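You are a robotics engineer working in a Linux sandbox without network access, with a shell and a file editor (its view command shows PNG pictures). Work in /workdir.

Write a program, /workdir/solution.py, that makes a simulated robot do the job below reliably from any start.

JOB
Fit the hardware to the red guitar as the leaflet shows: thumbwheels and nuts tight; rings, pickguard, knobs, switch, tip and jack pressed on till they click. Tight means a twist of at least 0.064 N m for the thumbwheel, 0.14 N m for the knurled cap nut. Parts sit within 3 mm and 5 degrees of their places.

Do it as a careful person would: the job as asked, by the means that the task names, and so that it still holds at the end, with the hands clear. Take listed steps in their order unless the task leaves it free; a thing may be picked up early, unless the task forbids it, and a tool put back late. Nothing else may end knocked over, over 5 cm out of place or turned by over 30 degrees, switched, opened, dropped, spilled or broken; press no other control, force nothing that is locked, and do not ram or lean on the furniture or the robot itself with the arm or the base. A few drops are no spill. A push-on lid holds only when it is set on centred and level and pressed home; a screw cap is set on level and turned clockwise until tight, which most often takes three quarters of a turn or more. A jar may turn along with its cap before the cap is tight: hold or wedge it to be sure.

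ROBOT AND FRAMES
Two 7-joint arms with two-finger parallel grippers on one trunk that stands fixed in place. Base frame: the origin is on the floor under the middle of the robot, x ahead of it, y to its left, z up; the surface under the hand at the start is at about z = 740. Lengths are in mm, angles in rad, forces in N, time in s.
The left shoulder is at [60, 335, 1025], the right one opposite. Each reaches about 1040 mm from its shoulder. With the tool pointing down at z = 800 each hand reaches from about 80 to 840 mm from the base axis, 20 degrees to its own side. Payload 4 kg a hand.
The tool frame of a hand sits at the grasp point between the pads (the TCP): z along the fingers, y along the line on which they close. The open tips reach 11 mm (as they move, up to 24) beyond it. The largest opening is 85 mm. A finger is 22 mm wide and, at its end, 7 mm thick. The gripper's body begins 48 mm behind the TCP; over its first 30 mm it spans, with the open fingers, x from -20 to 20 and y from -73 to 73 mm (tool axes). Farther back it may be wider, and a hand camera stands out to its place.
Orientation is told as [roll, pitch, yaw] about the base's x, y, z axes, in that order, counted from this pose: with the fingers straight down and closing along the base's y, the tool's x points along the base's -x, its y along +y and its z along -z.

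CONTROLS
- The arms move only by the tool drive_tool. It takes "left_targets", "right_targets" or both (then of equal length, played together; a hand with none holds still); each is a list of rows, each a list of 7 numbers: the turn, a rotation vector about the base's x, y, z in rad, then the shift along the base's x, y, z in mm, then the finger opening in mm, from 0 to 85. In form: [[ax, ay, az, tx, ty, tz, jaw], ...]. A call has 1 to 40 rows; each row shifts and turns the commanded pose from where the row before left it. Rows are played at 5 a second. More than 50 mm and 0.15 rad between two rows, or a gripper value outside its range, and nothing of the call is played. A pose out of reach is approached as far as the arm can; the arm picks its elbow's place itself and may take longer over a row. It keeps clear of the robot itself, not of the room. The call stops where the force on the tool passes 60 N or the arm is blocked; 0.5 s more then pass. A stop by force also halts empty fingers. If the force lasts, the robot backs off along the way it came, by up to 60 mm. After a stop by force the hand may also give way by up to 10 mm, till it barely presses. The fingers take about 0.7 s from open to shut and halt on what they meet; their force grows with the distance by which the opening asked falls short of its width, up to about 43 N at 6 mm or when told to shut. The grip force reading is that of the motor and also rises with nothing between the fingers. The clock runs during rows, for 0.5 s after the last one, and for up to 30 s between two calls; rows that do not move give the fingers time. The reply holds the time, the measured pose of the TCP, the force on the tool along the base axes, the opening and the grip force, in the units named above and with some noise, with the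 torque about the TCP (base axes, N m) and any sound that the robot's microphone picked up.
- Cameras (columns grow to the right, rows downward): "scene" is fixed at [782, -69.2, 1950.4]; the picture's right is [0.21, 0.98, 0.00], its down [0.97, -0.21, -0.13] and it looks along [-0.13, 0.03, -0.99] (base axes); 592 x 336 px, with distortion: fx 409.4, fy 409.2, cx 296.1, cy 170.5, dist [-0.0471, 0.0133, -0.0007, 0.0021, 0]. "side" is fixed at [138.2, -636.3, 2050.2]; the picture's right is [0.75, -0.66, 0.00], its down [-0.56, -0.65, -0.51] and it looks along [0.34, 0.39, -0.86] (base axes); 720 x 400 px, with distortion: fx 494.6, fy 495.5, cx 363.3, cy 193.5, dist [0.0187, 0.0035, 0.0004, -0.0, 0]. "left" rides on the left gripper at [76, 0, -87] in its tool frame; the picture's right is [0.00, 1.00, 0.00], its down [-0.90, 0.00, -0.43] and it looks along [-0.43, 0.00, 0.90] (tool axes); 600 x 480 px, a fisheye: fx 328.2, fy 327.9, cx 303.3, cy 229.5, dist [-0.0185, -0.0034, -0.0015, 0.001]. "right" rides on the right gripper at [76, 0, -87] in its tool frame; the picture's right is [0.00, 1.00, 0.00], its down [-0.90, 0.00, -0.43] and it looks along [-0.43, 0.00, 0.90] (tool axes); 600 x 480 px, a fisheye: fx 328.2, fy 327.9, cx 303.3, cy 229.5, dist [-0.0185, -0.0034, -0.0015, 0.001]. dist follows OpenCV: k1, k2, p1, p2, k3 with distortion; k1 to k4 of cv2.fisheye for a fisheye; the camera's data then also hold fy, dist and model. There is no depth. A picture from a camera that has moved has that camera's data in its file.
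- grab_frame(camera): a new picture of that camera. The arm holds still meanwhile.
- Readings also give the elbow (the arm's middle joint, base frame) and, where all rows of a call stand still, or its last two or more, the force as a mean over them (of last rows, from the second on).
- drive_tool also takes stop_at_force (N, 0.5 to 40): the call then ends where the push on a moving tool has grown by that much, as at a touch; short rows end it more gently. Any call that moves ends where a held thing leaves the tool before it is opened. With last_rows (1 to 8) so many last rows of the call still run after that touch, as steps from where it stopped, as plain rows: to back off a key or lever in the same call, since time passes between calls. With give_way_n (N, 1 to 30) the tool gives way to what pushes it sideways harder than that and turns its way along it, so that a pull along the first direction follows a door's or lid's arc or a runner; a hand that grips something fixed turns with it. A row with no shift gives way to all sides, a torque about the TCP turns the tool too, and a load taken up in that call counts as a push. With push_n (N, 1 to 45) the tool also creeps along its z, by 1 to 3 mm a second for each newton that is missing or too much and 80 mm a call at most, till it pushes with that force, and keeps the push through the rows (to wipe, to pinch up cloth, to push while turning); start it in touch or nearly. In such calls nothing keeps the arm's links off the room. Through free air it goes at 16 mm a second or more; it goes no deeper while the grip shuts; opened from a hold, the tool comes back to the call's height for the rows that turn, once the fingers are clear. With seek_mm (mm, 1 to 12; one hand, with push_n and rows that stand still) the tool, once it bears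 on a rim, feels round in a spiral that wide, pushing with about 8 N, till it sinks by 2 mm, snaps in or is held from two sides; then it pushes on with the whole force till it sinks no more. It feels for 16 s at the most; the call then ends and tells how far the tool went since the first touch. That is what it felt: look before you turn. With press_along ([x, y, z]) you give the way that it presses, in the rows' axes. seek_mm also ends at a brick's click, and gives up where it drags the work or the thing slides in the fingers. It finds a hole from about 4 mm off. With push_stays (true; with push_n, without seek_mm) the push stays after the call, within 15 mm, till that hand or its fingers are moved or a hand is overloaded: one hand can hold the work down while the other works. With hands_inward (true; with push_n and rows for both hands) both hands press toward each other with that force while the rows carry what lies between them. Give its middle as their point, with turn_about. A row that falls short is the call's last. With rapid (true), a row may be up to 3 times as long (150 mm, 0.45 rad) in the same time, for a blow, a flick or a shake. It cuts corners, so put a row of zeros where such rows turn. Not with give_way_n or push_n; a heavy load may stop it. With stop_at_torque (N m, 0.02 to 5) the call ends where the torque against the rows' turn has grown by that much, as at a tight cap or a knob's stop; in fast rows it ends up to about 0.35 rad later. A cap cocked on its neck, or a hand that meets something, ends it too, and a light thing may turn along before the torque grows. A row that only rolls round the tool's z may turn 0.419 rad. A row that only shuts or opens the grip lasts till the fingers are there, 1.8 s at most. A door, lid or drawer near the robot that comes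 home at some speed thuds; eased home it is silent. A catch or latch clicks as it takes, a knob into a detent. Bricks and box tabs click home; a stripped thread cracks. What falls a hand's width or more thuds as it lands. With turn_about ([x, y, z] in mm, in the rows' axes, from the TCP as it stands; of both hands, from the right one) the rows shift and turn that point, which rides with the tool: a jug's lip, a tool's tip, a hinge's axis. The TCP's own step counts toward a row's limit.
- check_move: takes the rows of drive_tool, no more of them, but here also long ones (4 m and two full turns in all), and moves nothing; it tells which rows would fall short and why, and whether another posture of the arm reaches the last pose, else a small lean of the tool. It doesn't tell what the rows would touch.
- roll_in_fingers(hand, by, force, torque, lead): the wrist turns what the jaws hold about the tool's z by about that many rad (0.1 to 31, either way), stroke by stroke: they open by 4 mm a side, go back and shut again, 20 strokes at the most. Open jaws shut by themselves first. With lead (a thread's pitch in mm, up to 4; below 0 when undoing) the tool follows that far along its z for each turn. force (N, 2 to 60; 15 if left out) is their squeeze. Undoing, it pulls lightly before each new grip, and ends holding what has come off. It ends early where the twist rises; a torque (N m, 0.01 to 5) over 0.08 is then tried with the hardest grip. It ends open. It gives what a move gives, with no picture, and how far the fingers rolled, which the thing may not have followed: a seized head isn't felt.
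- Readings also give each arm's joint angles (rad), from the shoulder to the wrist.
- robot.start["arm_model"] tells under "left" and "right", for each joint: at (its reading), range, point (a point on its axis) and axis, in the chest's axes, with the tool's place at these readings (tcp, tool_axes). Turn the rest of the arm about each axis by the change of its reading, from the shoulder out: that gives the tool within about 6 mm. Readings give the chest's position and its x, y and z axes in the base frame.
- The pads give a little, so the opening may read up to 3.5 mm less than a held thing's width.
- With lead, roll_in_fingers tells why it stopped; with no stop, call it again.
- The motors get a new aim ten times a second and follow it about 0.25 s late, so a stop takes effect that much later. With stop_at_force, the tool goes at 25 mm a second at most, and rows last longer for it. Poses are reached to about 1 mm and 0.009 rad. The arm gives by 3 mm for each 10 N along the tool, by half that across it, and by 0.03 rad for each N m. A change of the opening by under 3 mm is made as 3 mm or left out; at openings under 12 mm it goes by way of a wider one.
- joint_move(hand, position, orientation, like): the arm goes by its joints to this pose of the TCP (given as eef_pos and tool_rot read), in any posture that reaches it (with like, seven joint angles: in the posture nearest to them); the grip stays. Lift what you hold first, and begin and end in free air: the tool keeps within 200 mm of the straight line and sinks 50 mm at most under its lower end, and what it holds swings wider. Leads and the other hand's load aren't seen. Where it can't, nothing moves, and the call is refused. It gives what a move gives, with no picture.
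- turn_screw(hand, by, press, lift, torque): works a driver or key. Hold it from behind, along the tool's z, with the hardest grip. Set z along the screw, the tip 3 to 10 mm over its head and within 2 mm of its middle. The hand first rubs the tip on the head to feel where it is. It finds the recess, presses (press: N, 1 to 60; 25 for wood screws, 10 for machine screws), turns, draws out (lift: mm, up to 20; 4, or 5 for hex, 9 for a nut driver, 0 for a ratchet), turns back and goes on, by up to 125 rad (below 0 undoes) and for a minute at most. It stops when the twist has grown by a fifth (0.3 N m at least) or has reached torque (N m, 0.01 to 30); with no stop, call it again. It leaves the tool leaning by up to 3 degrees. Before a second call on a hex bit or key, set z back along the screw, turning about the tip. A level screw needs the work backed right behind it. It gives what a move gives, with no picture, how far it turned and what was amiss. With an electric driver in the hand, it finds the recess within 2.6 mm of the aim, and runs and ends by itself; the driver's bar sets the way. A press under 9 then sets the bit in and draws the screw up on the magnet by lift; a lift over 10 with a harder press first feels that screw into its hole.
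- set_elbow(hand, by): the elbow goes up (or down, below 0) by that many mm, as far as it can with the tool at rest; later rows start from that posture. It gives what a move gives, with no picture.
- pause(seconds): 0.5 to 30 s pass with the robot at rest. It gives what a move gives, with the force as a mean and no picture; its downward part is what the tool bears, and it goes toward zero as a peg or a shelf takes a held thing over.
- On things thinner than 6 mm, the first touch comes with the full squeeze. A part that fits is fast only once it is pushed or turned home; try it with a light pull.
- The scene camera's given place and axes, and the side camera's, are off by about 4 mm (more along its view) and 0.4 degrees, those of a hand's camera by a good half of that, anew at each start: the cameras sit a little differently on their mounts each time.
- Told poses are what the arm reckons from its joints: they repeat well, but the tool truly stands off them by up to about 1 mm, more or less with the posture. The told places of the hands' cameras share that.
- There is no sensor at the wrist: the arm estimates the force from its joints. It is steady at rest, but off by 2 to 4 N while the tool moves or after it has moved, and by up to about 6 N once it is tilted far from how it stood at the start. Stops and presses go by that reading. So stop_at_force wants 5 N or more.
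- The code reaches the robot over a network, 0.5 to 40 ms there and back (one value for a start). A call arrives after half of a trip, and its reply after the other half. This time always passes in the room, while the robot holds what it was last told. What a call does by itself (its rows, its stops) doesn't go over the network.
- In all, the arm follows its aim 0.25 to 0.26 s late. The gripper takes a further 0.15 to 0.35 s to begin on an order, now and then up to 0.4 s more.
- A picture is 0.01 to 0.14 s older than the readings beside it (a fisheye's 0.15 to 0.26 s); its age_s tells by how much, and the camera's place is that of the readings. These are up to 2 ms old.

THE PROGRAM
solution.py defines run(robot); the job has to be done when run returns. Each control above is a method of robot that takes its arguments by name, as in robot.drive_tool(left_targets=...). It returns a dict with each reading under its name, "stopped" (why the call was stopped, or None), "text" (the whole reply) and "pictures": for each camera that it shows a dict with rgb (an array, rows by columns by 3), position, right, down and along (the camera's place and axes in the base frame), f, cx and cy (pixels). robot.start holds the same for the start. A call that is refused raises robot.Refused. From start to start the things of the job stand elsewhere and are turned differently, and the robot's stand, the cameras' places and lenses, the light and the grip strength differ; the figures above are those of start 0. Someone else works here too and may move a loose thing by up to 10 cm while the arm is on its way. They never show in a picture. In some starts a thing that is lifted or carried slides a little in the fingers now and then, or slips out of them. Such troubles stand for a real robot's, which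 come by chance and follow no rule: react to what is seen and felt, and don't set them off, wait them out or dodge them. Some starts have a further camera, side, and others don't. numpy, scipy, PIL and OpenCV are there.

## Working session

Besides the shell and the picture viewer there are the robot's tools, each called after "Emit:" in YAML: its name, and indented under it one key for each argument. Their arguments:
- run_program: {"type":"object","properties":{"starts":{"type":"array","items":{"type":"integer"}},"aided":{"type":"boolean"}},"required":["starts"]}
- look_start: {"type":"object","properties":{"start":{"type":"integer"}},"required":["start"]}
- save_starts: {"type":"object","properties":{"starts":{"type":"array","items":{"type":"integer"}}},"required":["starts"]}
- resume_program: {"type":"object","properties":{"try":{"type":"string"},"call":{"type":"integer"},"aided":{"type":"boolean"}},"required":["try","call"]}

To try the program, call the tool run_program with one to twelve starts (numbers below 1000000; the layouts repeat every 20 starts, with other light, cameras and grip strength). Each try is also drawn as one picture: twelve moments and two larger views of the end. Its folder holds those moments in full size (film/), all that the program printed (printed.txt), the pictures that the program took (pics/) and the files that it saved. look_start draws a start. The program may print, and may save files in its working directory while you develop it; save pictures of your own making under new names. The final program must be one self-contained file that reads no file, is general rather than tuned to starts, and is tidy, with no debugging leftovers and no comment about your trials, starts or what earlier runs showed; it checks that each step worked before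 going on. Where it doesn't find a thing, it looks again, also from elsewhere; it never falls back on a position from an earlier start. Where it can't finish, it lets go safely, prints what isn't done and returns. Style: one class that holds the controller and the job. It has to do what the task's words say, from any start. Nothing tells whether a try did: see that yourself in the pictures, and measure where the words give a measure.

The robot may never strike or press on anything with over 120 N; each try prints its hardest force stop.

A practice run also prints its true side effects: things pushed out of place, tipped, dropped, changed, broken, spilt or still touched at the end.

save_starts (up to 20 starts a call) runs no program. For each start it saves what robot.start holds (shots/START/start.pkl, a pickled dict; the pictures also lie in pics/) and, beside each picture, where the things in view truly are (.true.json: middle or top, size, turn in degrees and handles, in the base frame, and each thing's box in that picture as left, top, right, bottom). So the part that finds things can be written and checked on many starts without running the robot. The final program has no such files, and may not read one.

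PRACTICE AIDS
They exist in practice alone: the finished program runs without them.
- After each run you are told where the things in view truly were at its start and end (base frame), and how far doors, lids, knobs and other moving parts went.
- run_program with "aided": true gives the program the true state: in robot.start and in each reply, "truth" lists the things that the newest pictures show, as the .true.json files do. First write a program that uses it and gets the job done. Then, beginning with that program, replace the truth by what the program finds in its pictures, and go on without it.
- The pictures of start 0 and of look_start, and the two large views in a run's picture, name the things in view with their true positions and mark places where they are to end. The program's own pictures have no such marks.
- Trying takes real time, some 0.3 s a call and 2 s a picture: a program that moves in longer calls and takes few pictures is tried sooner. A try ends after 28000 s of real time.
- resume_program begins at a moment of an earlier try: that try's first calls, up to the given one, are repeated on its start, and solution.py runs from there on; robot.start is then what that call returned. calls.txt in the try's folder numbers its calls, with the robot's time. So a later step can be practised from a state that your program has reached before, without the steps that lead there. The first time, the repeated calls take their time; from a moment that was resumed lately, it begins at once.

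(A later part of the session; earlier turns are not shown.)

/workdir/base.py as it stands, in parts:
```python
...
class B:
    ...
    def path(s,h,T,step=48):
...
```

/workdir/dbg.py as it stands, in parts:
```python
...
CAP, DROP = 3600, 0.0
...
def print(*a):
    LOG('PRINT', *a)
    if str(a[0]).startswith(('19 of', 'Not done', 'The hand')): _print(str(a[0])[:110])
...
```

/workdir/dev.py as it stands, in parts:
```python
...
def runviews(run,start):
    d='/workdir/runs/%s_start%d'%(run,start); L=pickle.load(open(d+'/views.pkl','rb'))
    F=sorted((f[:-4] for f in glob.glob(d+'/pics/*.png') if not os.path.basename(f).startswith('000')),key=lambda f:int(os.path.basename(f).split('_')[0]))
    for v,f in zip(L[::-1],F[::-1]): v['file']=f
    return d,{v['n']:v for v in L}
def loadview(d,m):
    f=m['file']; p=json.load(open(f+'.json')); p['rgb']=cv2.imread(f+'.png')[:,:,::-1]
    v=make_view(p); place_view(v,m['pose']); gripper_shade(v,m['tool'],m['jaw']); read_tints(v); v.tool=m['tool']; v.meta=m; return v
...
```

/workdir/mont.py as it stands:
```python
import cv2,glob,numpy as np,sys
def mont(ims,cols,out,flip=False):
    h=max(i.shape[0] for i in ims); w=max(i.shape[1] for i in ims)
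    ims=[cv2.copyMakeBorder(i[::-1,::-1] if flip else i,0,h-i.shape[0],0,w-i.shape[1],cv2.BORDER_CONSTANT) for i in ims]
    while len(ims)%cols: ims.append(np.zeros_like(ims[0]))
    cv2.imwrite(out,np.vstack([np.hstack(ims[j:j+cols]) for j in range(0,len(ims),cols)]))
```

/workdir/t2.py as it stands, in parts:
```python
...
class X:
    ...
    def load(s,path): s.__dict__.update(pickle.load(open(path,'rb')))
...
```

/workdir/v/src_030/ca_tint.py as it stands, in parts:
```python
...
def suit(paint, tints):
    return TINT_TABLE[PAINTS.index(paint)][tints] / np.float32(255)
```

Emit:
run_program:
  starts: [132,133,134,135,136,137,138,139,120,125]
  aided: true

```text
start 132: the program ran to its end; ended at 2095 s after 931 calls; force stops 0; side effects: none; picture: runs/031_start132/film.png
truly, at the start (base frame, mm): painted guitar middle [537.0, -42.0, 773.0], turned -91.0 degrees; covered pickup middle [407.0, 437.0, 760.0], turned 151.0 degrees; twin-coil pickup middle [433.0, 323.0, 763.0], turned 12.0 degrees; slim pickup middle [547.0, 458.0, 755.0], turned -113.0 degrees; control plate middle [657.0, 212.0, 764.0], turned 176.0 degrees; saddle bridge middle [533.0, -574.0, 747.0], turned 33.0 degrees; tailpiece bar middle [620.0, -315.0, 756.0], turned -91.0 degrees; pickup ring middle [554.0, 372.0, 752.0], turned -90.0 degrees; pickup ring middle [554.0, 292.0, 752.0], turned -90.0 degrees; control knob middle [547.0, -373.0, 756.0], turned -91.0 degrees; control knob middle [524.0, -446.0, 756.0], turned 56.0 degrees; control knob middle [478.0, -438.0, 756.0], turned -151.0 degrees; pickguard middle [731.0, 315.0, 749.0], turned 118.0 degrees; thumbwheel middle [603.0, -401.0, 752.0], turned 138.0 degrees; knurled cap nut middle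 [593.0, -447.0, 755.0], turned 131.0 degrees; thumbwheel middle [665.0, -374.0, 752.0], turned 27.0 degrees
truly, at the end (base frame, mm): painted guitar middle [537.0, -43.0, 773.0], turned -91.0 degrees; covered pickup middle [539.0, 43.0, 781.0], turned 88.0 degrees; twin-coil pickup middle [537.0, -67.0, 781.0], turned 89.0 degrees; slim pickup middle [538.0, -12.0, 781.0], turned -92.0 degrees; control plate middle [423.0, -133.0, 787.0], turned -92.0 degrees; saddle bridge middle [534.0, -117.0, 799.0], turned 89.0 degrees; tailpiece bar middle [534.0, -163.0, 792.0], turned -91.0 degrees; pickup ring middle [536.0, -67.0, 788.0], turned -91.0 degrees; pickup ring middle [539.0, 43.0, 788.0], turned -92.0 degrees; control knob middle [424.0, -83.0, 801.0], turned -23.0 degrees; control knob middle [423.0, -133.0, 801.0], turned 127.0 degrees; control knob middle [421.0, -183.0, 801.0], turned 124.0 degrees; pickguard middle [453.0, 29.0, 790.0], turned -92.0 degrees; thumbwheel middle [572.0, -118.0, 788.0], turned 171.0 degrees; knurled cap nut middle [493.0, -162.0, 803.0], turned 101.0 degrees; thumbwheel middle [498.0, -116.0, 788.0], turned -121.0 degrees
19 of 19: the switch tip is fitted

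start 133: the program ran to its end; ended at 1494 s after 704 calls; force stops 0; side effects: none; picture: runs/031_start133/film.png
truly, at the start (base frame, mm): painted guitar middle [448.0, 55.0, 773.0], turned -94.0 degrees; covered pickup middle [410.0, 488.0, 763.0], turned -176.0 degrees; twin-coil pickup middle [360.0, 602.0, 755.0], turned -92.0 degrees; slim pickup middle [329.0, 348.0, 763.0], turned 127.0 degrees; control plate middle [511.0, 318.0, 764.0], turned 0.0 degrees; saddle bridge middle [415.0, -223.0, 755.0], turned -108.0 degrees; tailpiece bar middle [683.0, -281.0, 748.0], turned -62.0 degrees; pickup ring middle [527.0, 583.0, 744.0], turned 106.0 degrees; pickup ring middle [454.0, 392.0, 752.0], turned -90.0 degrees; control knob middle [439.0, -285.0, 756.0], turned -90.0 degrees; control knob middle [380.0, -449.0, 748.0], turned 31.0 degrees; control knob middle [489.0, -227.0, 756.0], turned -90.0 degrees; pickguard middle [724.0, 374.0, 746.0], turned -155.0 degrees; thumbwheel middle [473.0, -450.0, 744.0], turned 76.0 degrees; knurled cap nut middle [551.0, -296.0, 755.0], turned -90.0 degrees; thumbwheel middle [320.0, -242.0, 752.0], turned 129.0 degrees
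truly, at the end (base frame, mm): painted guitar middle [448.0, 55.0, 773.0], turned -94.0 degrees; covered pickup middle [410.0, 488.0, 763.0], turned -176.0 degrees; twin-coil pickup middle [360.0, 602.0, 755.0], turned -92.0 degrees; slim pickup middle [329.0, 348.0, 763.0], turned 127.0 degrees; control plate middle [511.0, 318.0, 764.0], turned 0.0 degrees; saddle bridge middle [443.0, -18.0, 799.0], turned -94.0 degrees; tailpiece bar middle [638.0, -166.0, 749.0], turned 90.0 degrees; pickup ring middle [527.0, 583.0, 744.0], turned 106.0 degrees; pickup ring middle [454.0, 392.0, 752.0], turned -90.0 degrees; control knob middle [440.0, -286.0, 756.0], turned -91.0 degrees; control knob middle [380.0, -449.0, 748.0], turned 31.0 degrees; control knob middle [490.0, -227.0, 756.0], turned -90.0 degrees; pickguard middle [724.0, 374.0, 746.0], turned -155.0 degrees; thumbwheel middle [406.0, -16.0, 788.0], turned 109.0 degrees; knurled cap nut middle [552.0, -296.0, 755.0], turned -90.0 degrees; thumbwheel middle [480.0, -21.0, 788.0], turned 117.0 degrees
Not done (the tailpiece bar could not be fitted):

start 134: the program ran to its end; ended at 1772 s after 640 calls; force stops 0; side effects: none; picture: runs/031_start134/film.png
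truly, at the start (base frame, mm): painted guitar middle [646.0, -56.0, 773.0], turned -90.0 degrees; covered pickup middle [553.0, 197.0, 763.0], turned -86.0 degrees; twin-coil pickup middle [608.0, 494.0, 755.0], turned -132.0 degrees; slim pickup middle [946.0, 240.0, 755.0], turned 126.0 degrees; control plate middle [695.0, 204.0, 764.0], turned -1.0 degrees; saddle bridge middle [509.0, -340.0, 755.0], turned 97.0 degrees; tailpiece bar middle [711.0, -325.0, 756.0], turned -90.0 degrees; pickup ring middle [726.0, 454.0, 744.0], turned -102.0 degrees; pickup ring middle [640.0, 280.0, 752.0], turned -91.0 degrees; control knob middle [639.0, -385.0, 756.0], turned -90.0 degrees; control knob middle [736.0, -407.0, 756.0], turned -89.0 degrees; control knob middle [706.0, -449.0, 756.0], turned 133.0 degrees; pickguard middle [750.0, 319.0, 754.0], turned -91.0 degrees; thumbwheel middle [521.0, -441.0, 752.0], turned -113.0 degrees; knurled cap nut middle [763.0, -450.0, 755.0], turned 76.0 degrees; thumbwheel middle [601.0, -553.0, 744.0], turned -89.0 degrees
truly, at the end (base frame, mm): painted guitar middle [646.0, -56.0, 773.0], turned -90.0 degrees; covered pickup middle [553.0, 197.0, 763.0], turned -86.0 degrees; twin-coil pickup middle [608.0, 494.0, 755.0], turned -132.0 degrees; slim pickup middle [946.0, 240.0, 755.0], turned 126.0 degrees; control plate middle [695.0, 204.0, 764.0], turned -1.0 degrees; saddle bridge middle [451.0, -519.0, 747.0], turned -51.0 degrees; tailpiece bar middle [711.0, -325.0, 756.0], turned -90.0 degrees; pickup ring middle [726.0, 454.0, 744.0], turned -102.0 degrees; pickup ring middle [640.0, 280.0, 752.0], turned -91.0 degrees; control knob middle [639.0, -385.0, 756.0], turned -90.0 degrees; control knob middle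 [736.0, -407.0, 756.0], turned -89.0 degrees; control knob middle [706.0, -449.0, 756.0], turned 134.0 degrees; pickguard middle [750.0, 319.0, 754.0], turned -91.0 degrees; thumbwheel middle [609.0, -130.0, 788.0], turned -95.0 degrees; knurled cap nut middle [763.0, -450.0, 755.0], turned 76.0 degrees; thumbwheel middle [683.0, -130.0, 788.0], turned 112.0 degrees
Not done (the saddle bridge could not be fitted):

start 135: the program ran to its end; ended at 4158 s after 1801 calls; force stops 0; side effects: gt knob2 on the floor; picture: runs/031_start135/film.png
truly, at the start (base frame, mm): painted guitar middle [533.0, 8.0, 773.0], turned -93.0 degrees; covered pickup middle [585.0, 561.0, 755.0], turned 99.0 degrees; twin-coil pickup middle [464.0, 321.0, 763.0], turned 2.0 degrees; slim pickup middle [400.0, 419.0, 763.0], turned 139.0 degrees; control plate middle [611.0, 268.0, 764.0], turned 0.0 degrees; saddle bridge middle [456.0, -275.0, 755.0], turned -90.0 degrees; tailpiece bar middle [611.0, -275.0, 756.0], turned -90.0 degrees; pickup ring middle [554.0, 422.0, 752.0], turned -90.0 degrees; pickup ring middle [554.0, 342.0, 752.0], turned -90.0 degrees; control knob middle [539.0, -335.0, 756.0], turned -90.0 degrees; control knob middle [638.0, -333.0, 756.0], turned 144.0 degrees; control knob middle [422.0, -442.0, 748.0], turned -174.0 degrees; pickguard middle [657.0, 452.0, 752.0], turned 108.0 degrees; thumbwheel middle [443.0, -353.0, 752.0], turned -118.0 degrees; knurled cap nut middle [623.0, -446.0, 747.0], turned 10.0 degrees; thumbwheel middle [627.0, -498.0, 744.0], turned 22.0 degrees
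truly, at the end (base frame, mm): painted guitar middle [533.0, 8.0, 773.0], turned -93.0 degrees; covered pickup middle [538.0, 94.0, 781.0], turned 87.0 degrees; twin-coil pickup middle [532.0, -16.0, 781.0], turned 87.0 degrees; slim pickup middle [535.0, 39.0, 781.0], turned 87.0 degrees; control plate middle [421.0, -73.0, 786.0], turned -91.0 degrees; saddle bridge middle [529.0, -65.0, 799.0], turned -93.0 degrees; tailpiece bar middle [526.0, -111.0, 792.0], turned -93.0 degrees; pickup ring middle [532.0, -15.0, 788.0], turned -93.0 degrees; pickup ring middle [538.0, 94.0, 788.0], turned -93.0 degrees; control knob middle [389.0, -54.0, 795.0], turned 11.0 degrees; control knob middle [423.0, -30.0, 811.0], turned 153.0 degrees; control knob middle [727.0, -309.0, 11.0], turned -143.0 degrees; pickguard middle [452.0, 82.0, 790.0], turned -93.0 degrees; thumbwheel middle [492.0, -63.0, 788.0], turned -110.0 degrees; knurled cap nut middle [568.0, -113.0, 803.0], turned -24.0 degrees; thumbwheel middle [566.0, -67.0, 788.0], turned 88.0 degrees
Not done (the control knob could not be fitted):

start 136: the program ran to its end; ended at 2421 s after 1121 calls; force stops 0; side effects: none; picture: runs/031_start136/film.png
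truly, at the start (base frame, mm): painted guitar middle [536.0, 92.0, 773.0], turned -91.0 degrees; covered pickup middle [670.0, 465.0, 763.0], turned -59.0 degrees; twin-coil pickup middle [370.0, 550.0, 755.0], turned -177.0 degrees; slim pickup middle [427.0, 399.0, 763.0], turned 104.0 degrees; control plate middle [641.0, 360.0, 764.0], turned 178.0 degrees; saddle bridge middle [414.0, -359.0, 751.0], turned 166.0 degrees; tailpiece bar middle [591.0, -171.0, 756.0], turned 66.0 degrees; pickup ring middle [700.0, 565.0, 750.0], turned -22.0 degrees; pickup ring middle [564.0, 437.0, 752.0], turned -88.0 degrees; control knob middle [539.0, -235.0, 756.0], turned -90.0 degrees; control knob middle [582.0, -386.0, 748.0], turned 123.0 degrees; control knob middle [691.0, -182.0, 756.0], turned 149.0 degrees; pickguard middle [517.0, 637.0, 746.0], turned 177.0 degrees; thumbwheel middle [414.0, -211.0, 752.0], turned -1.0 degrees; knurled cap nut middle [442.0, -277.0, 755.0], turned -91.0 degrees; thumbwheel middle [502.0, -324.0, 752.0], turned -64.0 degrees
truly, at the end (base frame, mm): painted guitar middle [536.0, 92.0, 773.0], turned -91.0 degrees; covered pickup middle [538.0, 178.0, 781.0], turned -91.0 degrees; twin-coil pickup middle [536.0, 69.0, 781.0], turned -91.0 degrees; slim pickup middle [536.0, 123.0, 781.0], turned 89.0 degrees; control plate middle [423.0, 2.0, 787.0], turned -92.0 degrees; saddle bridge middle [535.0, 19.0, 799.0], turned 89.0 degrees; tailpiece bar middle [533.0, -27.0, 792.0], turned 89.0 degrees; pickup ring middle [535.0, 68.0, 788.0], turned -91.0 degrees; pickup ring middle [538.0, 178.0, 788.0], turned -91.0 degrees; control knob middle [424.0, 52.0, 801.0], turned -83.0 degrees; control knob middle [421.0, -48.0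, 801.0], turned 134.0 degrees; control knob middle [423.0, 2.0, 801.0], turned -176.0 degrees; pickguard middle [452.0, 164.0, 790.0], turned -91.0 degrees; thumbwheel middle [497.0, 19.0, 788.0], turned -7.0 degrees; knurled cap nut middle [492.0, -27.0, 803.0], turned -107.0 degrees; thumbwheel middle [571.0, 18.0, 788.0], turned -21.0 degrees
19 of 19: the switch tip is fitted

start 137: the program ran to its end; ended at 1514 s after 696 calls; force stops 0; side effects: none; picture: runs/031_start137/film.png
truly, at the start (base frame, mm): painted guitar middle [491.0, 110.0, 773.0], turned -92.0 degrees; covered pickup middle [517.0, 570.0, 760.0], turned 92.0 degrees; twin-coil pickup middle [391.0, 448.0, 763.0], turned -90.0 degrees; slim pickup middle [317.0, 452.0, 755.0], turned -14.0 degrees; control plate middle [402.0, 581.0, 761.0], turned 63.0 degrees; saddle bridge middle [367.0, -381.0, 747.0], turned 40.0 degrees; tailpiece bar middle [624.0, -292.0, 756.0], turned 83.0 degrees; pickup ring middle [734.0, 380.0, 744.0], turned 47.0 degrees; pickup ring middle [504.0, 442.0, 752.0], turned -90.0 degrees; control knob middle [489.0, -235.0, 756.0], turned -90.0 degrees; control knob middle [585.0, -398.0, 748.0], turned 179.0 degrees; control knob middle [428.0, -279.0, 756.0], turned 105.0 degrees; pickguard middle [632.0, 571.0, 749.0], turned 156.0 degrees; thumbwheel middle [490.0, -414.0, 744.0], turned 38.0 degrees; knurled cap nut middle [454.0, -231.0, 755.0], turned 83.0 degrees; thumbwheel middle [377.0, -291.0, 752.0], turned -90.0 degrees
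truly, at the end (base frame, mm): painted guitar middle [491.0, 110.0, 773.0], turned -92.0 degrees; covered pickup middle [517.0, 570.0, 760.0], turned 92.0 degrees; twin-coil pickup middle [391.0, 448.0, 763.0], turned -90.0 degrees; slim pickup middle [317.0, 452.0, 755.0], turned -14.0 degrees; control plate middle [402.0, 581.0, 761.0], turned 63.0 degrees; saddle bridge middle [453.0, -460.0, 747.0], turned 166.0 degrees; tailpiece bar middle [624.0, -292.0, 756.0], turned 83.0 degrees; pickup ring middle [734.0, 380.0, 744.0], turned 47.0 degrees; pickup ring middle [504.0, 442.0, 752.0], turned -90.0 degrees; control knob middle [489.0, -235.0, 756.0], turned -90.0 degrees; control knob middle [585.0, -398.0, 748.0], turned 179.0 degrees; control knob middle [428.0, -279.0, 756.0], turned 105.0 degrees; pickguard middle [632.0, 571.0, 749.0], turned 156.0 degrees; thumbwheel middle [525.0, 35.0, 788.0], turned 40.0 degrees; knurled cap nut middle [454.0, -231.0, 755.0], turned 83.0 degrees; thumbwheel middle [377.0, -291.0, 752.0], turned -90.0 degrees
Not done (the thumbwheel could not be fitted):

start 138: the program ran to its end; ended at 2059 s after 678 calls; force stops 0; side effects: none; picture: runs/031_start138/film.png
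truly, at the start (base frame, mm): painted guitar middle [653.0, -2.0, 773.0], turned -97.0 degrees; covered pickup middle [504.0, 436.0, 763.0], turned 66.0 degrees; twin-coil pickup middle [541.0, 324.0, 763.0], turned -33.0 degrees; slim pickup middle [545.0, 531.0, 755.0], turned 169.0 degrees; control plate middle [711.0, 268.0, 764.0], turned 0.0 degrees; saddle bridge middle [508.0, -284.0, 755.0], turned -95.0 degrees; tailpiece bar middle [734.0, -275.0, 756.0], turned 99.0 degrees; pickup ring middle [744.0, 493.0, 749.0], turned 37.0 degrees; pickup ring middle [654.0, 342.0, 752.0], turned -90.0 degrees; control knob middle [639.0, -335.0, 756.0], turned -90.0 degrees; control knob middle [528.0, -461.0, 748.0], turned 175.0 degrees; control knob middle [879.0, -318.0, 748.0], turned -166.0 degrees; pickguard middle [905.0, 346.0, 746.0], turned 149.0 degrees; thumbwheel middle [634.0, -277.0, 752.0], turned -114.0 degrees; knurled cap nut middle [546.0, -370.0, 755.0], turned -78.0 degrees; thumbwheel middle [870.0, -273.0, 744.0], turned 141.0 degrees
truly, at the end (base frame, mm): painted guitar middle [647.0, -2.0, 773.0], turned -99.0 degrees; covered pickup middle [504.0, 436.0, 763.0], turned 66.0 degrees; twin-coil pickup middle [541.0, 324.0, 763.0], turned -33.0 degrees; slim pickup middle [545.0, 531.0, 755.0], turned 169.0 degrees; control plate middle [711.0, 268.0, 764.0], turned 0.0 degrees; saddle bridge middle [636.0, -74.0, 799.0], turned -100.0 degrees; tailpiece bar middle [712.0, -300.0, 756.0], turned 89.0 degrees; pickup ring middle [744.0, 493.0, 749.0], turned 37.0 degrees; pickup ring middle [654.0, 342.0, 752.0], turned -90.0 degrees; control knob middle [639.0, -335.0, 756.0], turned -90.0 degrees; control knob middle [528.0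, -461.0, 748.0], turned 175.0 degrees; control knob middle [879.0, -318.0, 748.0], turned -166.0 degrees; pickguard middle [905.0, 346.0, 746.0], turned 149.0 degrees; thumbwheel middle [672.0, -81.0, 788.0], turned -112.0 degrees; knurled cap nut middle [546.0, -370.0, 755.0], turned -78.0 degrees; thumbwheel middle [599.0, -69.0, 788.0], turned -136.0 degrees
Not done (the tailpiece bar could not be fitted):

start 139: the program ran to its end; ended at 2285 s after 856 calls; force stops 0; side effects: none; picture: runs/031_start139/film.png
truly, at the start (base frame, mm): painted guitar middle [446.0, 104.0, 773.0], turned -90.0 degrees; covered pickup middle [333.0, 612.0, 755.0], turned -65.0 degrees; twin-coil pickup middle [283.0, 440.0, 760.0], turned 1.0 degrees; slim pickup middle [373.0, 528.0, 763.0], turned 174.0 degrees; control plate middle [719.0, 448.0, 757.0], turned 98.0 degrees; saddle bridge middle [329.0, -160.0, 755.0], turned -117.0 degrees; tailpiece bar middle [511.0, -175.0, 756.0], turned -90.0 degrees; pickup ring middle [440.0, 633.0, 744.0], turned -61.0 degrees; pickup ring middle [454.0, 442.0, 752.0], turned -90.0 degrees; control knob middle [439.0, -235.0, 756.0], turned -90.0 degrees; control knob middle [427.0, -176.0, 756.0], turned -66.0 degrees; control knob middle [365.0, -383.0, 748.0], turned -142.0 degrees; pickguard middle [499.0, 511.0, 754.0], turned 179.0 degrees; thumbwheel middle [411.0, -397.0, 744.0], turned 22.0 degrees; knurled cap nut middle [327.0, -229.0, 755.0], turned 175.0 degrees; thumbwheel middle [449.0, -322.0, 752.0], turned -108.0 degrees
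truly, at the end (base frame, mm): painted guitar middle [446.0, 104.0, 773.0], turned -90.0 degrees; covered pickup middle [447.0, 191.0, 781.0], turned -91.0 degrees; twin-coil pickup middle [447.0, 80.0, 781.0], turned 90.0 degrees; slim pickup middle [446.0, 135.0, 781.0], turned 90.0 degrees; control plate middle [719.0, 448.0, 757.0], turned 98.0 degrees; saddle bridge middle [446.0, 30.0, 799.0], turned 90.0 degrees; tailpiece bar middle [446.0, -15.0, 792.0], turned -90.0 degrees; pickup ring middle [440.0, 633.0, 744.0], turned -61.0 degrees; pickup ring middle [454.0, 442.0, 752.0], turned -90.0 degrees; control knob middle [439.0, -235.0, 756.0], turned -90.0 degrees; control knob middle [427.0, -176.0, 756.0], turned -66.0 degrees; control knob middle [365.0, -383.0, 748.0], turned -142.0 degrees; pickguard middle [499.0, 511.0, 754.0], turned 179.0 degrees; thumbwheel middle [483.0, 30.0, 788.0], turned 5.0 degrees; knurled cap nut middle [405.0, -16.0, 803.0], turned 143.0 degrees; thumbwheel middle [409.0, 30.0, 788.0], turned -77.0 degrees
Not done (the twin-coil pickup could not be fitted):

start 120: the program ran to its end; ended at 2918 s after 1345 calls; force stops 0; side effects: none; picture: runs/031_start120/film.png
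truly, at the start (base frame, mm): painted guitar middle [676.0, -52.0, 773.0], turned -89.0 degrees; covered pickup middle [501.0, 391.0, 763.0], turned 115.0 degrees; twin-coil pickup middle [653.0, 370.0, 763.0], turned -128.0 degrees; slim pickup middle [534.0, 260.0, 763.0], turned -54.0 degrees; control plate middle [711.0, 218.0, 764.0], turned 0.0 degrees; saddle bridge middle [556.0, -325.0, 755.0], turned -90.0 degrees; tailpiece bar middle [876.0, -352.0, 748.0], turned -148.0 degrees; pickup ring middle [692.0, 498.0, 744.0], turned -87.0 degrees; pickup ring middle [654.0, 292.0, 752.0], turned -90.0 degrees; control knob middle [639.0, -385.0, 756.0], turned -90.0 degrees; control knob middle [743.0, -406.0, 756.0], turned -174.0 degrees; control knob middle [522.0, -551.0, 748.0], turned 158.0 degrees; pickguard middle [813.0, 311.0, 752.0], turned -166.0 degrees; thumbwheel middle [558.0, -366.0, 752.0], turned 158.0 degrees; knurled cap nut middle [803.0, -448.0, 755.0], turned -134.0 degrees; thumbwheel middle [580.0, -430.0, 752.0], turned -153.0 degrees
truly, at the end (base frame, mm): painted guitar middle [676.0, -53.0, 773.0], turned -88.0 degrees; covered pickup middle [674.0, 33.0, 781.0], turned 91.0 degrees; twin-coil pickup middle [677.0, -77.0, 781.0], turned -88.0 degrees; slim pickup middle [675.0, -22.0, 781.0], turned -88.0 degrees; control plate middle [567.0, -147.0, 787.0], turned -88.0 degrees; saddle bridge middle [678.0, -127.0, 799.0], turned -88.0 degrees; tailpiece bar middle [679.0, -173.0, 792.0], turned -89.0 degrees; pickup ring middle [674.0, 34.0, 788.0], turned -89.0 degrees; pickup ring middle [677.0, -76.0, 788.0], turned 92.0 degrees; control knob middle [568.0, -197.0, 801.0], turned -69.0 degrees; control knob middle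 [567.0, -147.0, 801.0], turned -151.0 degrees; control knob middle [565.0, -97.0, 801.0], turned 176.0 degrees; pickguard middle [589.0, 15.0, 790.0], turned -88.0 degrees; thumbwheel middle [715.0, -125.0, 788.0], turned 179.0 degrees; knurled cap nut middle [638.0, -173.0, 803.0], turned -118.0 degrees; thumbwheel middle [641.0, -127.0, 788.0], turned -156.0 degrees
19 of 19: the switch tip is fitted

start 125: the program ran to its end; ended at 2492 s after 857 calls; force stops 0; side effects: none; picture: runs/031_start125/film.png
truly, at the start (base frame, mm): painted guitar middle [585.0, 46.0, 773.0], turned -89.0 degrees; covered pickup middle [640.0, 307.0, 763.0], turned -120.0 degrees; twin-coil pickup middle [537.0, 308.0, 763.0], turned -114.0 degrees; slim pickup middle [506.0, 458.0, 763.0], turned -92.0 degrees; control plate middle [629.0, 589.0, 757.0], turned -176.0 degrees; saddle bridge middle [534.0, -225.0, 755.0], turned -94.0 degrees; tailpiece bar middle [675.0, -246.0, 756.0], turned 34.0 degrees; pickup ring middle [844.0, 404.0, 744.0], turned -59.0 degrees; pickup ring middle [604.0, 392.0, 752.0], turned -90.0 degrees; control knob middle [589.0, -285.0, 756.0], turned -90.0 degrees; control knob middle [663.0, -444.0, 748.0], turned 167.0 degrees; control knob middle [507.0, -415.0, 748.0], turned -103.0 degrees; pickguard middle [713.0, 435.0, 754.0], turned -90.0 degrees; thumbwheel middle [743.0, -224.0, 752.0], turned 158.0 degrees; knurled cap nut middle [640.0, -348.0, 755.0], turned -98.0 degrees; thumbwheel middle [467.0, -409.0, 744.0], turned 76.0 degrees
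truly, at the end (base frame, mm): painted guitar middle [585.0, 46.0, 773.0], turned -89.0 degrees; covered pickup middle [584.0, 132.0, 781.0], turned -89.0 degrees; twin-coil pickup middle [585.0, 23.0, 781.0], turned -89.0 degrees; slim pickup middle [584.0, 77.0, 781.0], turned -90.0 degrees; control plate middle [629.0, 589.0, 757.0], turned -176.0 degrees; saddle bridge middle [586.0, -27.0, 799.0], turned -89.0 degrees; tailpiece bar middle [587.0, -73.0, 792.0], turned 91.0 degrees; pickup ring middle [585.0, 22.0, 788.0], turned -89.0 degrees; pickup ring middle [584.0, 132.0, 788.0], turned -90.0 degrees; control knob middle [589.0, -285.0, 756.0], turned -90.0 degrees; control knob middle [663.0, -444.0, 748.0], turned 167.0 degrees; control knob middle [507.0, -415.0, 748.0], turned -103.0 degrees; pickguard middle [569.0, 263.0, 746.0], turned 2.0 degrees; thumbwheel middle [549.0, -28.0, 788.0], turned -121.0 degrees; knurled cap nut middle [545.0, -74.0, 803.0], turned -65.0 degrees; thumbwheel middle [623.0, -27.0, 788.0], turned 137.0 degrees
Not done (the pickguard could not be fitted):
```

```bash
cd /workdir; cat > sm.sh <<'E'
#!/bin/bash
# sm.sh run start : compact trouble summary
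grep -E "== STEP|PRINT (The|Not)|DRAG|DROP|Traceback" /workdir/runs/$1_start$2/dbg.txt | awk '/== STEP/{h=$1" STEP "$5" "$6" "$7; next} {if(h){print h; h=""} n=$1; $1="";$2=""; t=$0; if ($3=="DRAG") t=" DRAG"; if(t!=p){print "   " n $0; } p=t}' | grep -v "on purpose" | cut -c1-${3:-130}
E
chmod +x sm.sh; for s in 139 137 133; do echo "---- $s"; ./sm.sh 031 $s | head -32; done
```

```text
---- 139
169 STEP 5 cap nut
   187  DROP cap nut [500.0 -205.4 849.6] [306.0 54.1 65.2]
267 STEP 7 covered pickup
   281  DROP covered pickup [368.2 480.0 842.1] [-378.9 -81.3 58.3]
   302  PRINT The covered pickup: the fingers did not close on it
359 STEP 8 slim pickup
   374  DROP slim pickup [363.6 647.6 820.3] [-546.3 -86.3 36.1]
406 STEP 9 twin-coil pickup
   443  PRINT The twin-coil pickup: it slipped out of the fingers
   507  PRINT The twin-coil pickup: it does not sit on its seat
   519  DRAG twin-coil pickup [333.8 544.1 763.1] y90 t0 s0.09 None
   519  PRINT The twin-coil pickup: the hands can't get at it
   533  DRAG twin-coil pickup [330.5 545.0 760.4] y-90 t17 s0.08 None
   533  PRINT The twin-coil pickup: the hands can't get at it
   552  PRINT The twin-coil pickup: it is no longer where it was seen
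   565  DRAG twin-coil pickup [332.4 543.3 762.8] y91 t4 s0.09 None
   565  PRINT The twin-coil pickup: the hands can't get at it
   578  DRAG twin-coil pickup [333.1 543.5 763.1] y90 t0 s0.08 None
   578  PRINT The twin-coil pickup: the hands can't get at it
   592  DRAG twin-coil pickup [334.3 544.3 763.1] y90 t0 s0.10 None
   592  PRINT The twin-coil pickup: the hands can't get at it
   606  DRAG twin-coil pickup [340.0 545.5 759.8] y90 t15 s0.10 None
   606  PRINT The twin-coil pickup: the hands can't get at it
   622  DRAG twin-coil pickup [339.3 545.5 759.1] y90 t13 s0.09 None
   622  PRINT The twin-coil pickup: the hands can't get at it
   636  DRAG twin-coil pickup [341.5 545.4 759.1] y90 t13 s0.09 None
   636  PRINT The twin-coil pickup: the hands can't get at it
   650  DRAG twin-coil pickup [332.5 547.8 767.1] y90 t13 s0.07 None
   650  PRINT The twin-coil pickup: the hands can't get at it
   661  DRAG twin-coil pickup [330.8 545.4 759.3] y90 t13 s0.11 None
   661  PRINT The twin-coil pickup: the hands can't get at it
   676  DRAG twin-coil pickup [340.8 545.8 759.9] y90 t14 s0.10 None
---- 137
41 STEP 1 thumbwheel cpu
   91  DROP thumbwheel [498.4 -308.3 849.4] [413.6 23.5 65.6]
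   125  PRINT The thumbwheel: its thread does not take this way up
209 STEP 2 thumbwheel cpu
   262  DRAG thumbwheel [716.7 118.4 757.4] y12 t52 s0.04 None
   262  PRINT The thumbwheel: the hands can't get at it
   276  DRAG thumbwheel [723.1 124.5 757.2] y20 t46 s0.05 None
   276  PRINT The thumbwheel: the hands can't get at it
   350  DRAG thumbwheel [444.2 -62.2 783.6] y-55 t21 s0.10 None
   350  PRINT The thumbwheel: the hands can't get at it
   363  DRAG thumbwheel [777.3 278.1 748.9] y-43 t90 s0.05 None
   363  PRINT The thumbwheel: the hands can't get at it
   384  DRAG thumbwheel [861.3 284.8 748.9] y80 t90 s0.03 ('left', array([855.58130385, 287.08489699, 782.16576779]), array([ 4.79
   392  PRINT The thumbwheel: the fingertips did not find it
   416  PRINT The thumbwheel: the fingers did not close on it
   431  DRAG thumbwheel [931.6 204.2 748.9] y69 t90 s0.16 None
   431  PRINT The thumbwheel: the hands can't get at it
   452  DRAG thumbwheel [925.2 201.9 748.9] y134 t90 s0.29 None
   452  PRINT The thumbwheel: the hands can't get at it
   463  DRAG thumbwheel [926.8 201.3 748.9] y154 t90 s0.24 None
   463  PRINT The thumbwheel: the hands can't get at it
   475  DRAG thumbwheel [927.1 201.3 748.9] y172 t90 s0.24 None
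   475  PRINT The thumbwheel: the hands can't get at it
   487  DRAG thumbwheel [928.2 201.0 748.9] y178 t90 s0.25 None
   487  PRINT The thumbwheel: the hands can't get at it
   499  DRAG thumbwheel [927.9 200.9 748.9] y-149 t90 s0.25 None
   499  PRINT The thumbwheel: the hands can't get at it
   511  DRAG thumbwheel [927.4 201.1 748.9] y142 t90 s0.24 None
   511  PRINT The thumbwheel: the hands can't get at it
   523  DRAG thumbwheel [927.1 201.1 748.9] y-171 t90 s0.25 None
   523  PRINT The thumbwheel: the hands can't get at it
   543  DRAG thumbwheel [927.2 201.3 748.9] y-156 t90 s0.23 None
---- 133
78 STEP 2 thumbwheel cpu
   99  DROP thumbwheel [439.5 -233.3 848.3] [284.3 9.2 64.6]
   158  PRINT The thumbwheel: its thread does not take this way up
254 STEP 3 saddle bridge
   270  DROP saddle bridge [443.4 -18.7 848.8] [70.0 0.1 64.8]
302 STEP 4 tailpiece bar
   317  DROP tailpiece bar [561.1 -174.0 847.0] [217.6 127.3 62.9]
   328  DRAG tailpiece bar [579.6 -179.7 749.5] y81 t90 s0.34 ('right', array([ 579.30963659, -179.97549161, 783.40140286]), array
   701  PRINT Not done (the tailpiece bar could not be fitted): tailpiece bar, cap nut, cap nut, covered pickup, slim pickup, twin
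```

```bash
cd /workdir && awk '$1>=406 && $1<=520' runs/031_start139/dbg.txt | cut -c1-170 | grep -v joint_move; echo; awk '$1>=209 && $1<=280' runs/031_start137/dbg.txt | cut -c1-190 | grep -v joint_move; sed -n 1,45p runs/031_start137/dbg.txt | grep -E "thumb|guitar" | cut -c1-120 | head
```

```text
406 1241    guitar 0.61 [-0.1 0.0 -0.6]
406 1241    confirm 0.80 [0.2 0.1 0.5] 0.01
406 1241 PRINT 8 of 19: the slim pickup is fitted
406 1241 == STEP 9 twin-coil pickup cpu 54.95
411 1247  inspect twin-coil pickup [281.6 440.2 758.0] y1 t18 s0.60 -> twin-coil pickup [282.6 440.6 760.4] y1 t19 s0.47 [6.3 8.2 6.4 8.7 6.4] ['twin- t161 y176 0.20']
411 1247  pick left pitch 37.50 cost 1.23 open 51.60 to [336.3 651.0 740.0] q3 -0.97
419 1262    width 37.90 held [11.7 0.0 28.2]
424 1267    load slid 0.90 0.55 [-0.6 0.4 0.6] [0.1 -0.5 -0.9]
428 1274    set down twin-coil pickup [336.3 650.5 755.1] y1 t0 s1.00
434 1286  inspect twin-coil pickup [336.3 650.5 755.1] y1 t0 s1.00 -> twin-coil pickup [336.2 650.7 755.1] y-0 t0 s0.65 [5.8 7.9 8.8 9.4 1.5] ['twin- t180 y-2 0.24']
434 1286  pick left pitch -0.00 cost 0.02 open 51.60 to seat q3 -0.04
440 1296    width 37.90 held [-0.3 -0.0 43.3]
443 1298    stopped stopped in row 5 (left hand): the held thing left the tool; the commanded pose is now the measured one
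443 1300 PRINT The twin-coil pickup: it slipped out of the fingers
450 1318  search twin-coil pickup 3
450 1318    truth [([320.0, 581.0, 759.0], 90)]
450 1318    new twin-coil pickup [320.0 581.7 758.0] y85 t90 s0.37
450 1318    new twin-coil pickup [334.8 538.0 762.7] y117 t1 s0.08
456 1329  inspect twin-coil pickup [320.0 581.7 758.0] y85 t90 s0.37 -> twin-coil pickup [319.2 581.6 758.9] y85 t90 s0.31 [6.2 7.5 8.6 -10.0 7.5] ['twin- t89 y-94 0.31']
456 1329  pick left pitch -52.50 cost 3.14 open 83.61 to [336.3 651.0 740.0] q3 -0.93
463 1339    width 70.00 held [15.0 -0.0 30.0]
468 1347    load slid 0.49 0.31 [-0.2 0.0 -0.1] [-0.4 1.1 -0.4]
472 1353    set down twin-coil pickup [336.5 651.5 755.1] y151 t0 s1.00
478 1363  inspect twin-coil pickup [336.5 651.5 755.1] y151 t0 s1.00 -> twin-coil pickup [336.5 651.2 755.1] y150 t0 s0.37 [7.7 7.4 8.9 -10.0 5.5] ['twin- t179 y-0 0.31']
478 1363  pick left pitch -0.00 cost 0.01 open 51.60 to seat q3 -0.11
484 1373    width 37.90 held [0.8 0.0 43.1]
489 1382    load slid 0.28 0.25 [-0.2 -0.0 0.2] [-0.0 0.0 0.0]
489 1382    guitar 0.59 [0.2 -0.1 0.2]
491 1383    load slid 0.20 0.26 [-0.1 0.1 0.1] [-0.2 0.1 0.0]
491 1383    guitar 0.57 [-0.1 -0.4 -0.1]
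494 1390    push 6  [20.3 0.6 -18.0] [-0.4, 3.2, 4.3]
499 1395    guitar 0.59 [0.1 0.3 -0.2]
503 1400    guitar 0.60 [-0.5 -0.4 0.1]
507 1407    guitar 0.67 [0.3 0.2 0.1]
507 1407    confirm 0.19 [-0.5 -0.7 0.0] 0.01
507 1407 PRINT The twin-coil pickup: it does not sit on its seat
512 1416  inspect twin-coil pickup [447.3 80.3 781.2] y90 t0 s1.00 -> None None None
519 1428  inspect twin-coil pickup [334.8 538.0 762.7] y117 t1 s0.08 -> twin-coil pickup [333.8 544.1 763.1] y90 t0 s0.09 [3.1 3.8 7.6 -10.0 0.0] ['twin- t180 y59 0.03']
519 1428  DRAG twin-coil pickup [333.8 544.1 763.1] y90 t0 s0.09 None
519 1428 PRINT The twin-coil pickup: the hands can't get at it

209 502    guitar 0.86 [0.2 0.2 -0.0]
209 502    confirm 0.46 [0.2 0.3 -0.2] 0.00
209 502 PRINT 1 of 19: the thumbwheel is fitted
209 502 == STEP 2 thumbwheel cpu 72.81
219 522  inspect thumbwheel [390.7 -409.6 745.1] y35 t1 s0.15 -> thumbwheel [390.6 -409.9 744.0] y34 t0 s0.03 [3.2 3.9 3.1 8.8 0.0] ['thumb t90 y44 0.04']
219 522  pick right pitch -0.00 cost 1.66 open 31.80 to [460.5 -424.1 740.2] q3 -0.51
227 543    width 13.90 held [3.1 0.0 25.6]
232 550    load slid 0.81 0.41 [-0.8 -0.0 -0.1] [-0.0 -0.0 0.0]
236 556    set down thumbwheel [460.9 -425.0 744.0] y150 t0 s1.00
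245 572  inspect thumbwheel [460.9 -425.0 744.0] y150 t0 s1.00 -> None None None
254 589  inspect thumbwheel [704.5 179.2 750.4] y-180 t72 s0.13 -> None None None
262 601  inspect thumbwheel [705.8 111.5 748.2] y2 t89 s0.12 -> thumbwheel [716.7 118.4 757.4] y12 t52 s0.04 [2.3 3.8 6.3 2.1 0.0] ['thumb t92 y10 0.03']
262 601  DRAG thumbwheel [716.7 118.4 757.4] y12 t52 s0.04 None
262 601 PRINT The thumbwheel: the hands can't get at it
269 624  search thumbwheel 3
269 624    truth [([525.0, 35.0, 788.0], 0), ([377.0, -291.0, 752.0], 0)]
276 637  inspect thumbwheel [704.4 128.9 748.7] y-1 t89 s0.10 -> thumbwheel [723.1 124.5 757.2] y20 t46 s0.05 [2.6 4.2 6.2 2.1 0.0] ['thumb t89 y-2 0.00']
276 637  DRAG thumbwheel [723.1 124.5 757.2] y20 t46 s0.05 None
276 637 PRINT The thumbwheel: the hands can't get at it
41 58 guitar [490.5 105.9 783.8] -92.16 cpu 19.85
41 58 == STEP 1 thumbwheel cpu 19.86
72 127  search thumbwheel 14
72 127    new thumbwheel [489.5 -413.9 743.2] y0 t1 s0.22
72 127    new thumbwheel [704.5 179.2 750.4] y-180 t72 s0.13
72 127    new thumbwheel [703.3 148.6 747.9] y7 t89 s0.08
72 127    new thumbwheel [705.8 111.5 748.2] y2 t89 s0.12
72 127    new thumbwheel [707.3 85.2 747.8] y-2 t89 s0.10
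72 127    new thumbwheel [704.4 128.9 748.7] y-1 t89 s0.10
72 127    new thumbwheel [445.2 -63.8 779.7] y-106 t60 s0.13
```

```bash
cd /workdir && cat > w1.py <<'E'
from dev import *
import sys
d,V=runviews(sys.argv[1],int(sys.argv[2]))
ns=[n for n in sorted(V) if n<=41]
print(ns)
ims=[];ims2=[]
for n in [ns[1],ns[4],ns[10],ns[12]]:
    v=loadview(d,V[n]); ims.append(v.image[:,:,::-1].astype(np.uint8)); t=v.tints.astype(int)
    ims2.append((np.dstack([suit('thing',t),suit('table',t),np.maximum(suit('wood',t),0.5*suit('red',t))])*255).astype(np.uint8))
cv2.imwrite('v/a.png',cv2.resize(np.vstack([np.hstack(ims),np.hstack(ims2)]),None,fx=.7,fy=.7,interpolation=cv2.INTER_AREA))
S=pickle.load(open(d+'/static.pkl','rb')); print(np.unique(S['table'],return_counts=True),S['free'].mean())
E
python w1.py 031 137
```

```text
[6, 8, 10, 12, 14, 16, 18, 20, 22, 26, 28, 30, 32, 34, 36, 38, 40]
(array([-inf, 740., 748.], dtype=float32), array([ 61692, 202303,  17205])) 0.5404089615931721
```

View /workdir/v/a.png

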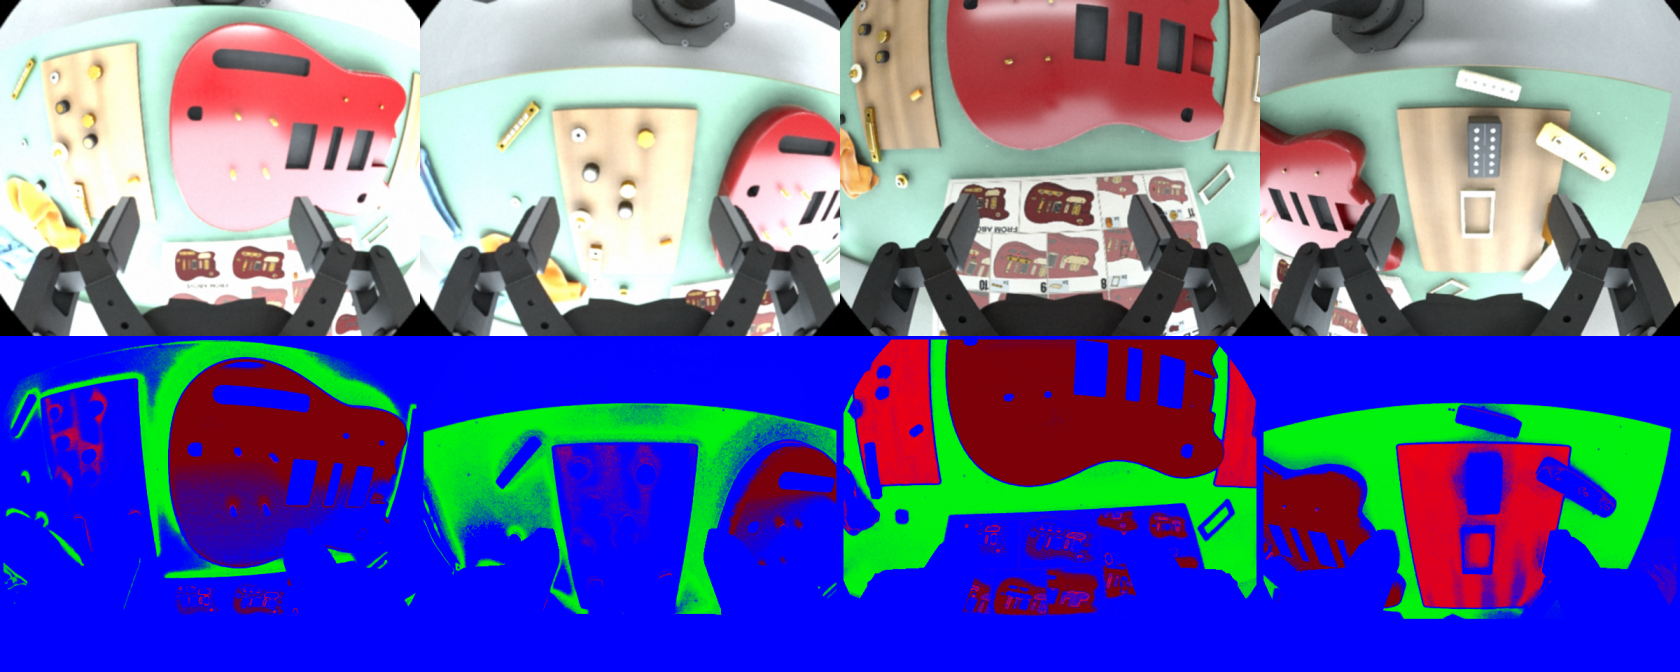

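```bash
cd /workdir && cat > w2.py <<'E'
import glob,cv2,numpy as np,os,collections
rows=[]
for d in sorted(glob.glob('runs/0[123]*_start*')):
    if d[5:8] not in ('018','019','022','023','029','030','031'): continue
    out=[]
    for cam in ('right','left'):
        F=sorted(glob.glob(d+'/pics/*_%s.png'%cam),key=lambda f:int(os.path.basename(f).split('_')[0]))
        F=[f for f in F if not os.path.basename(f).startswith('000')][:9]
        g=[];sat=[]
        for f in F:
            im=cv2.imread(f)[::3,::3].astype(float); B,G,R=np.moveaxis(np.log(im+12),-1,0)
            t=(R-G<-0.08)&(B-G<0.03)&(G>4.3)
            g.append(np.median(im[t],0)[::-1] if t.sum()>100 else np.zeros(3)); sat.append((im.max(2)>250).mean())
        out.append((np.median(g,0),np.array(g)[:,1],np.median(sat)))
    rows.append((max(o[0][1] for o in out),d[5:],out))
rows.sort(key=lambda r:-r[0])
for r in rows[:12]+rows[-4:]:
    print(r[1],*['%s sat %.2f G %d-%d'%(o[0].astype(int),o[2],o[1].min(),o[1].max()) for o in r[2]],sep=' | ')
print(len(rows),np.percentile([o[0][1] for r in rows for o in r[2]],[0,5,25,50,75,90,95,100]))
E
python w2.py
cat > w3.py <<'E'
from dev import *
d,V=runviews('031',137)
for n in sorted(V)[:60]:
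    im=cv2.imread(V[n]['file']+'.png')[::3,::3].astype(float); B,G,R=np.moveaxis(np.log(im+12),-1,0)
    t=(R-G<-0.08)&(B-G<0.03)&(G>4.3)
    print(n,V[n]['hand'][0],int(V[n]['pose'][2,3]),np.median(im[t],0)[::-1].astype(int) if t.sum()>50 else None,'%.2f'%(im.max(2)>250).mean(),end=' | ')
E
python w3.py
```

```text
031_start137 | [209 253 244] sat 0.61 G 251-254 | [155 201 180] sat 0.04 G 178-227
018_start27 | [173 219 188] sat 0.10 G 200-226 | [145 181 157] sat 0.00 G 175-197
022_start27 | [170 216 184] sat 0.07 G 202-226 | [149 187 162] sat 0.00 G 159-201
018_start21 | [160 193 166] sat 0.01 G 183-208 | [178 215 180] sat 0.09 G 199-227
019_start35 | [170 213 188] sat 0.07 G 197-253 | [166 215 195] sat 0.04 G 189-218
019_start32 | [140 178 155] sat 0.01 G 163-182 | [165 210 181] sat 0.05 G 192-222
022_start21 | [165 196 171] sat 0.01 G 161-204 | [173 209 174] sat 0.09 G 197-239
029_start106 | [170 203 161] sat 0.05 G 182-216 | [169 208 171] sat 0.04 G 182-229
018_start25 | [173 206 175] sat 0.08 G 185-225 | [151 184 158] sat 0.01 G 169-200
029_start100 | [163 206 174] sat 0.06 G 175-225 | [164 203 173] sat 0.05 G 180-207
030_start205 | [163 204 171] sat 0.05 G 190-224 | [155 194 163] sat 0.04 G 174-210
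031_start138 | [161 202 170] sat 0.04 G 186-217 | [150 177 144] sat 0.03 G 154-188
031_start133 | [121 152 129] sat 0.00 G 151-164 | [122 145 121] sat 0.01 G 130-151
019_start39 | [120 151 128] sat 0.00 G 139-164 | [116 150 131] sat 0.00 G 140-167
029_start113 | [112 144 116] sat 0.00 G 135-160 | [120 145 114] sat 0.00 G 124-156
029_start114 | [101 136 124] sat 0.00 G 130-148 | [109 141 126] sat 0.00 G 129-147
78 [127.    141.    160.    172.5   187.    200.5   208.625 253.   ]
6 r 1066 [198 251 229] 0.43 | 8 r 1067 [206 252 237] 0.61 | 10 r 1067 [202 251 231] 0.48 | 12 r 1018 [208 253 241] 0.68 | 14 r 1016 [209 253 244] 0.43 | 16 r 1018 [218 254 252] 0.48 | 18 r 1016 [216 254 252] 0.65 | 20 r 996 [214 253 251] 0.69 | 22 r 995 [209 253 244] 0.62 | 26 l 1066 [138 178 160] 0.01 | 28 l 1066 [152 196 177] 0.02 | 30 l 1015 [155 201 180] 0.04 | 32 l 1016 [164 212 191] 0.11 | 34 l 1016 [154 201 180] 0.04 | 36 l 1016 [160 208 187] 0.06 | 38 l 995 [165 213 194] 0.04 | 40 l 994 [176 227 206] 0.10 | 43 l 989 [139 178 161] 0.01 | 47 r 991 [207 253 241] 0.35 | 49 r 988 [200 249 230] 0.54 | 51 r 988 [218 254 252] 0.59 | 53 r 992 [211 254 247] 0.68 | 55 r 992 [210 254 243] 0.64 | 57 r 989 [208 253 242] 0.62 | 60 l 992 [143 184 166] 0.05 | 62 l 992 [150 193 174] 0.04 | 64 l 989 [156 204 183] 0.02 | 66 l 989 [157 204 183] 0.04 | 68 l 1012 [169 222 200] 0.05 | 70 l 990 [165 214 193] 0.05 | 72 l 989 [158 201 182] 0.06 | 76 r 862 [220 253 252] 0.68 | 80 r 861 [217 254 253] 0.65 | 84 r 891 [218 254 253] 0.69 | 94 r 980 [211 254 247] 0.50 | 96 r 979 [219 254 252] 0.70 | 98 r 947 [213 253 244] 0.63 | 101 r 844 [213 254 248] 0.63 | 105 r 861 [208 254 243] 0.56 | 109 r 892 [217 254 252] 0.65 | 118 r 928 [218 254 249] 0.53 | 120 r 922 [220 254 252] 0.55 | 129 r 912 [208 254 239] 0.39 | 138 r 887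 [197 246 228] 0.30 | 142 r 906 [211 254 244] 0.34 | 145 l 856 [164 209 189] 0.09 | 154 l 942 [162 208 188] 0.04 | 162 l 914 [146 186 170] 0.02 | 164 l 914 [153 195 176] 0.01 | 166 l 888 [163 208 190] 0.12 | 175 l 931 [153 198 178] 0.01 | 182 l 910 [139 177 162] 0.01 | 184 l 911 [152 193 175] 0.01 | 186 l 937 [134 173 157] 0.01 | 195 l 929 [138 177 160] 0.01 | 197 l 924 [131 169 153] 0.00 | 209 l 928 [148 190 172] 0.05 | 215 r 863 [211 253 246] 0.63 | 219 r 864 [214 254 250] 0.63 | 223 r 892 [222 254 253] 0.68 | 
```

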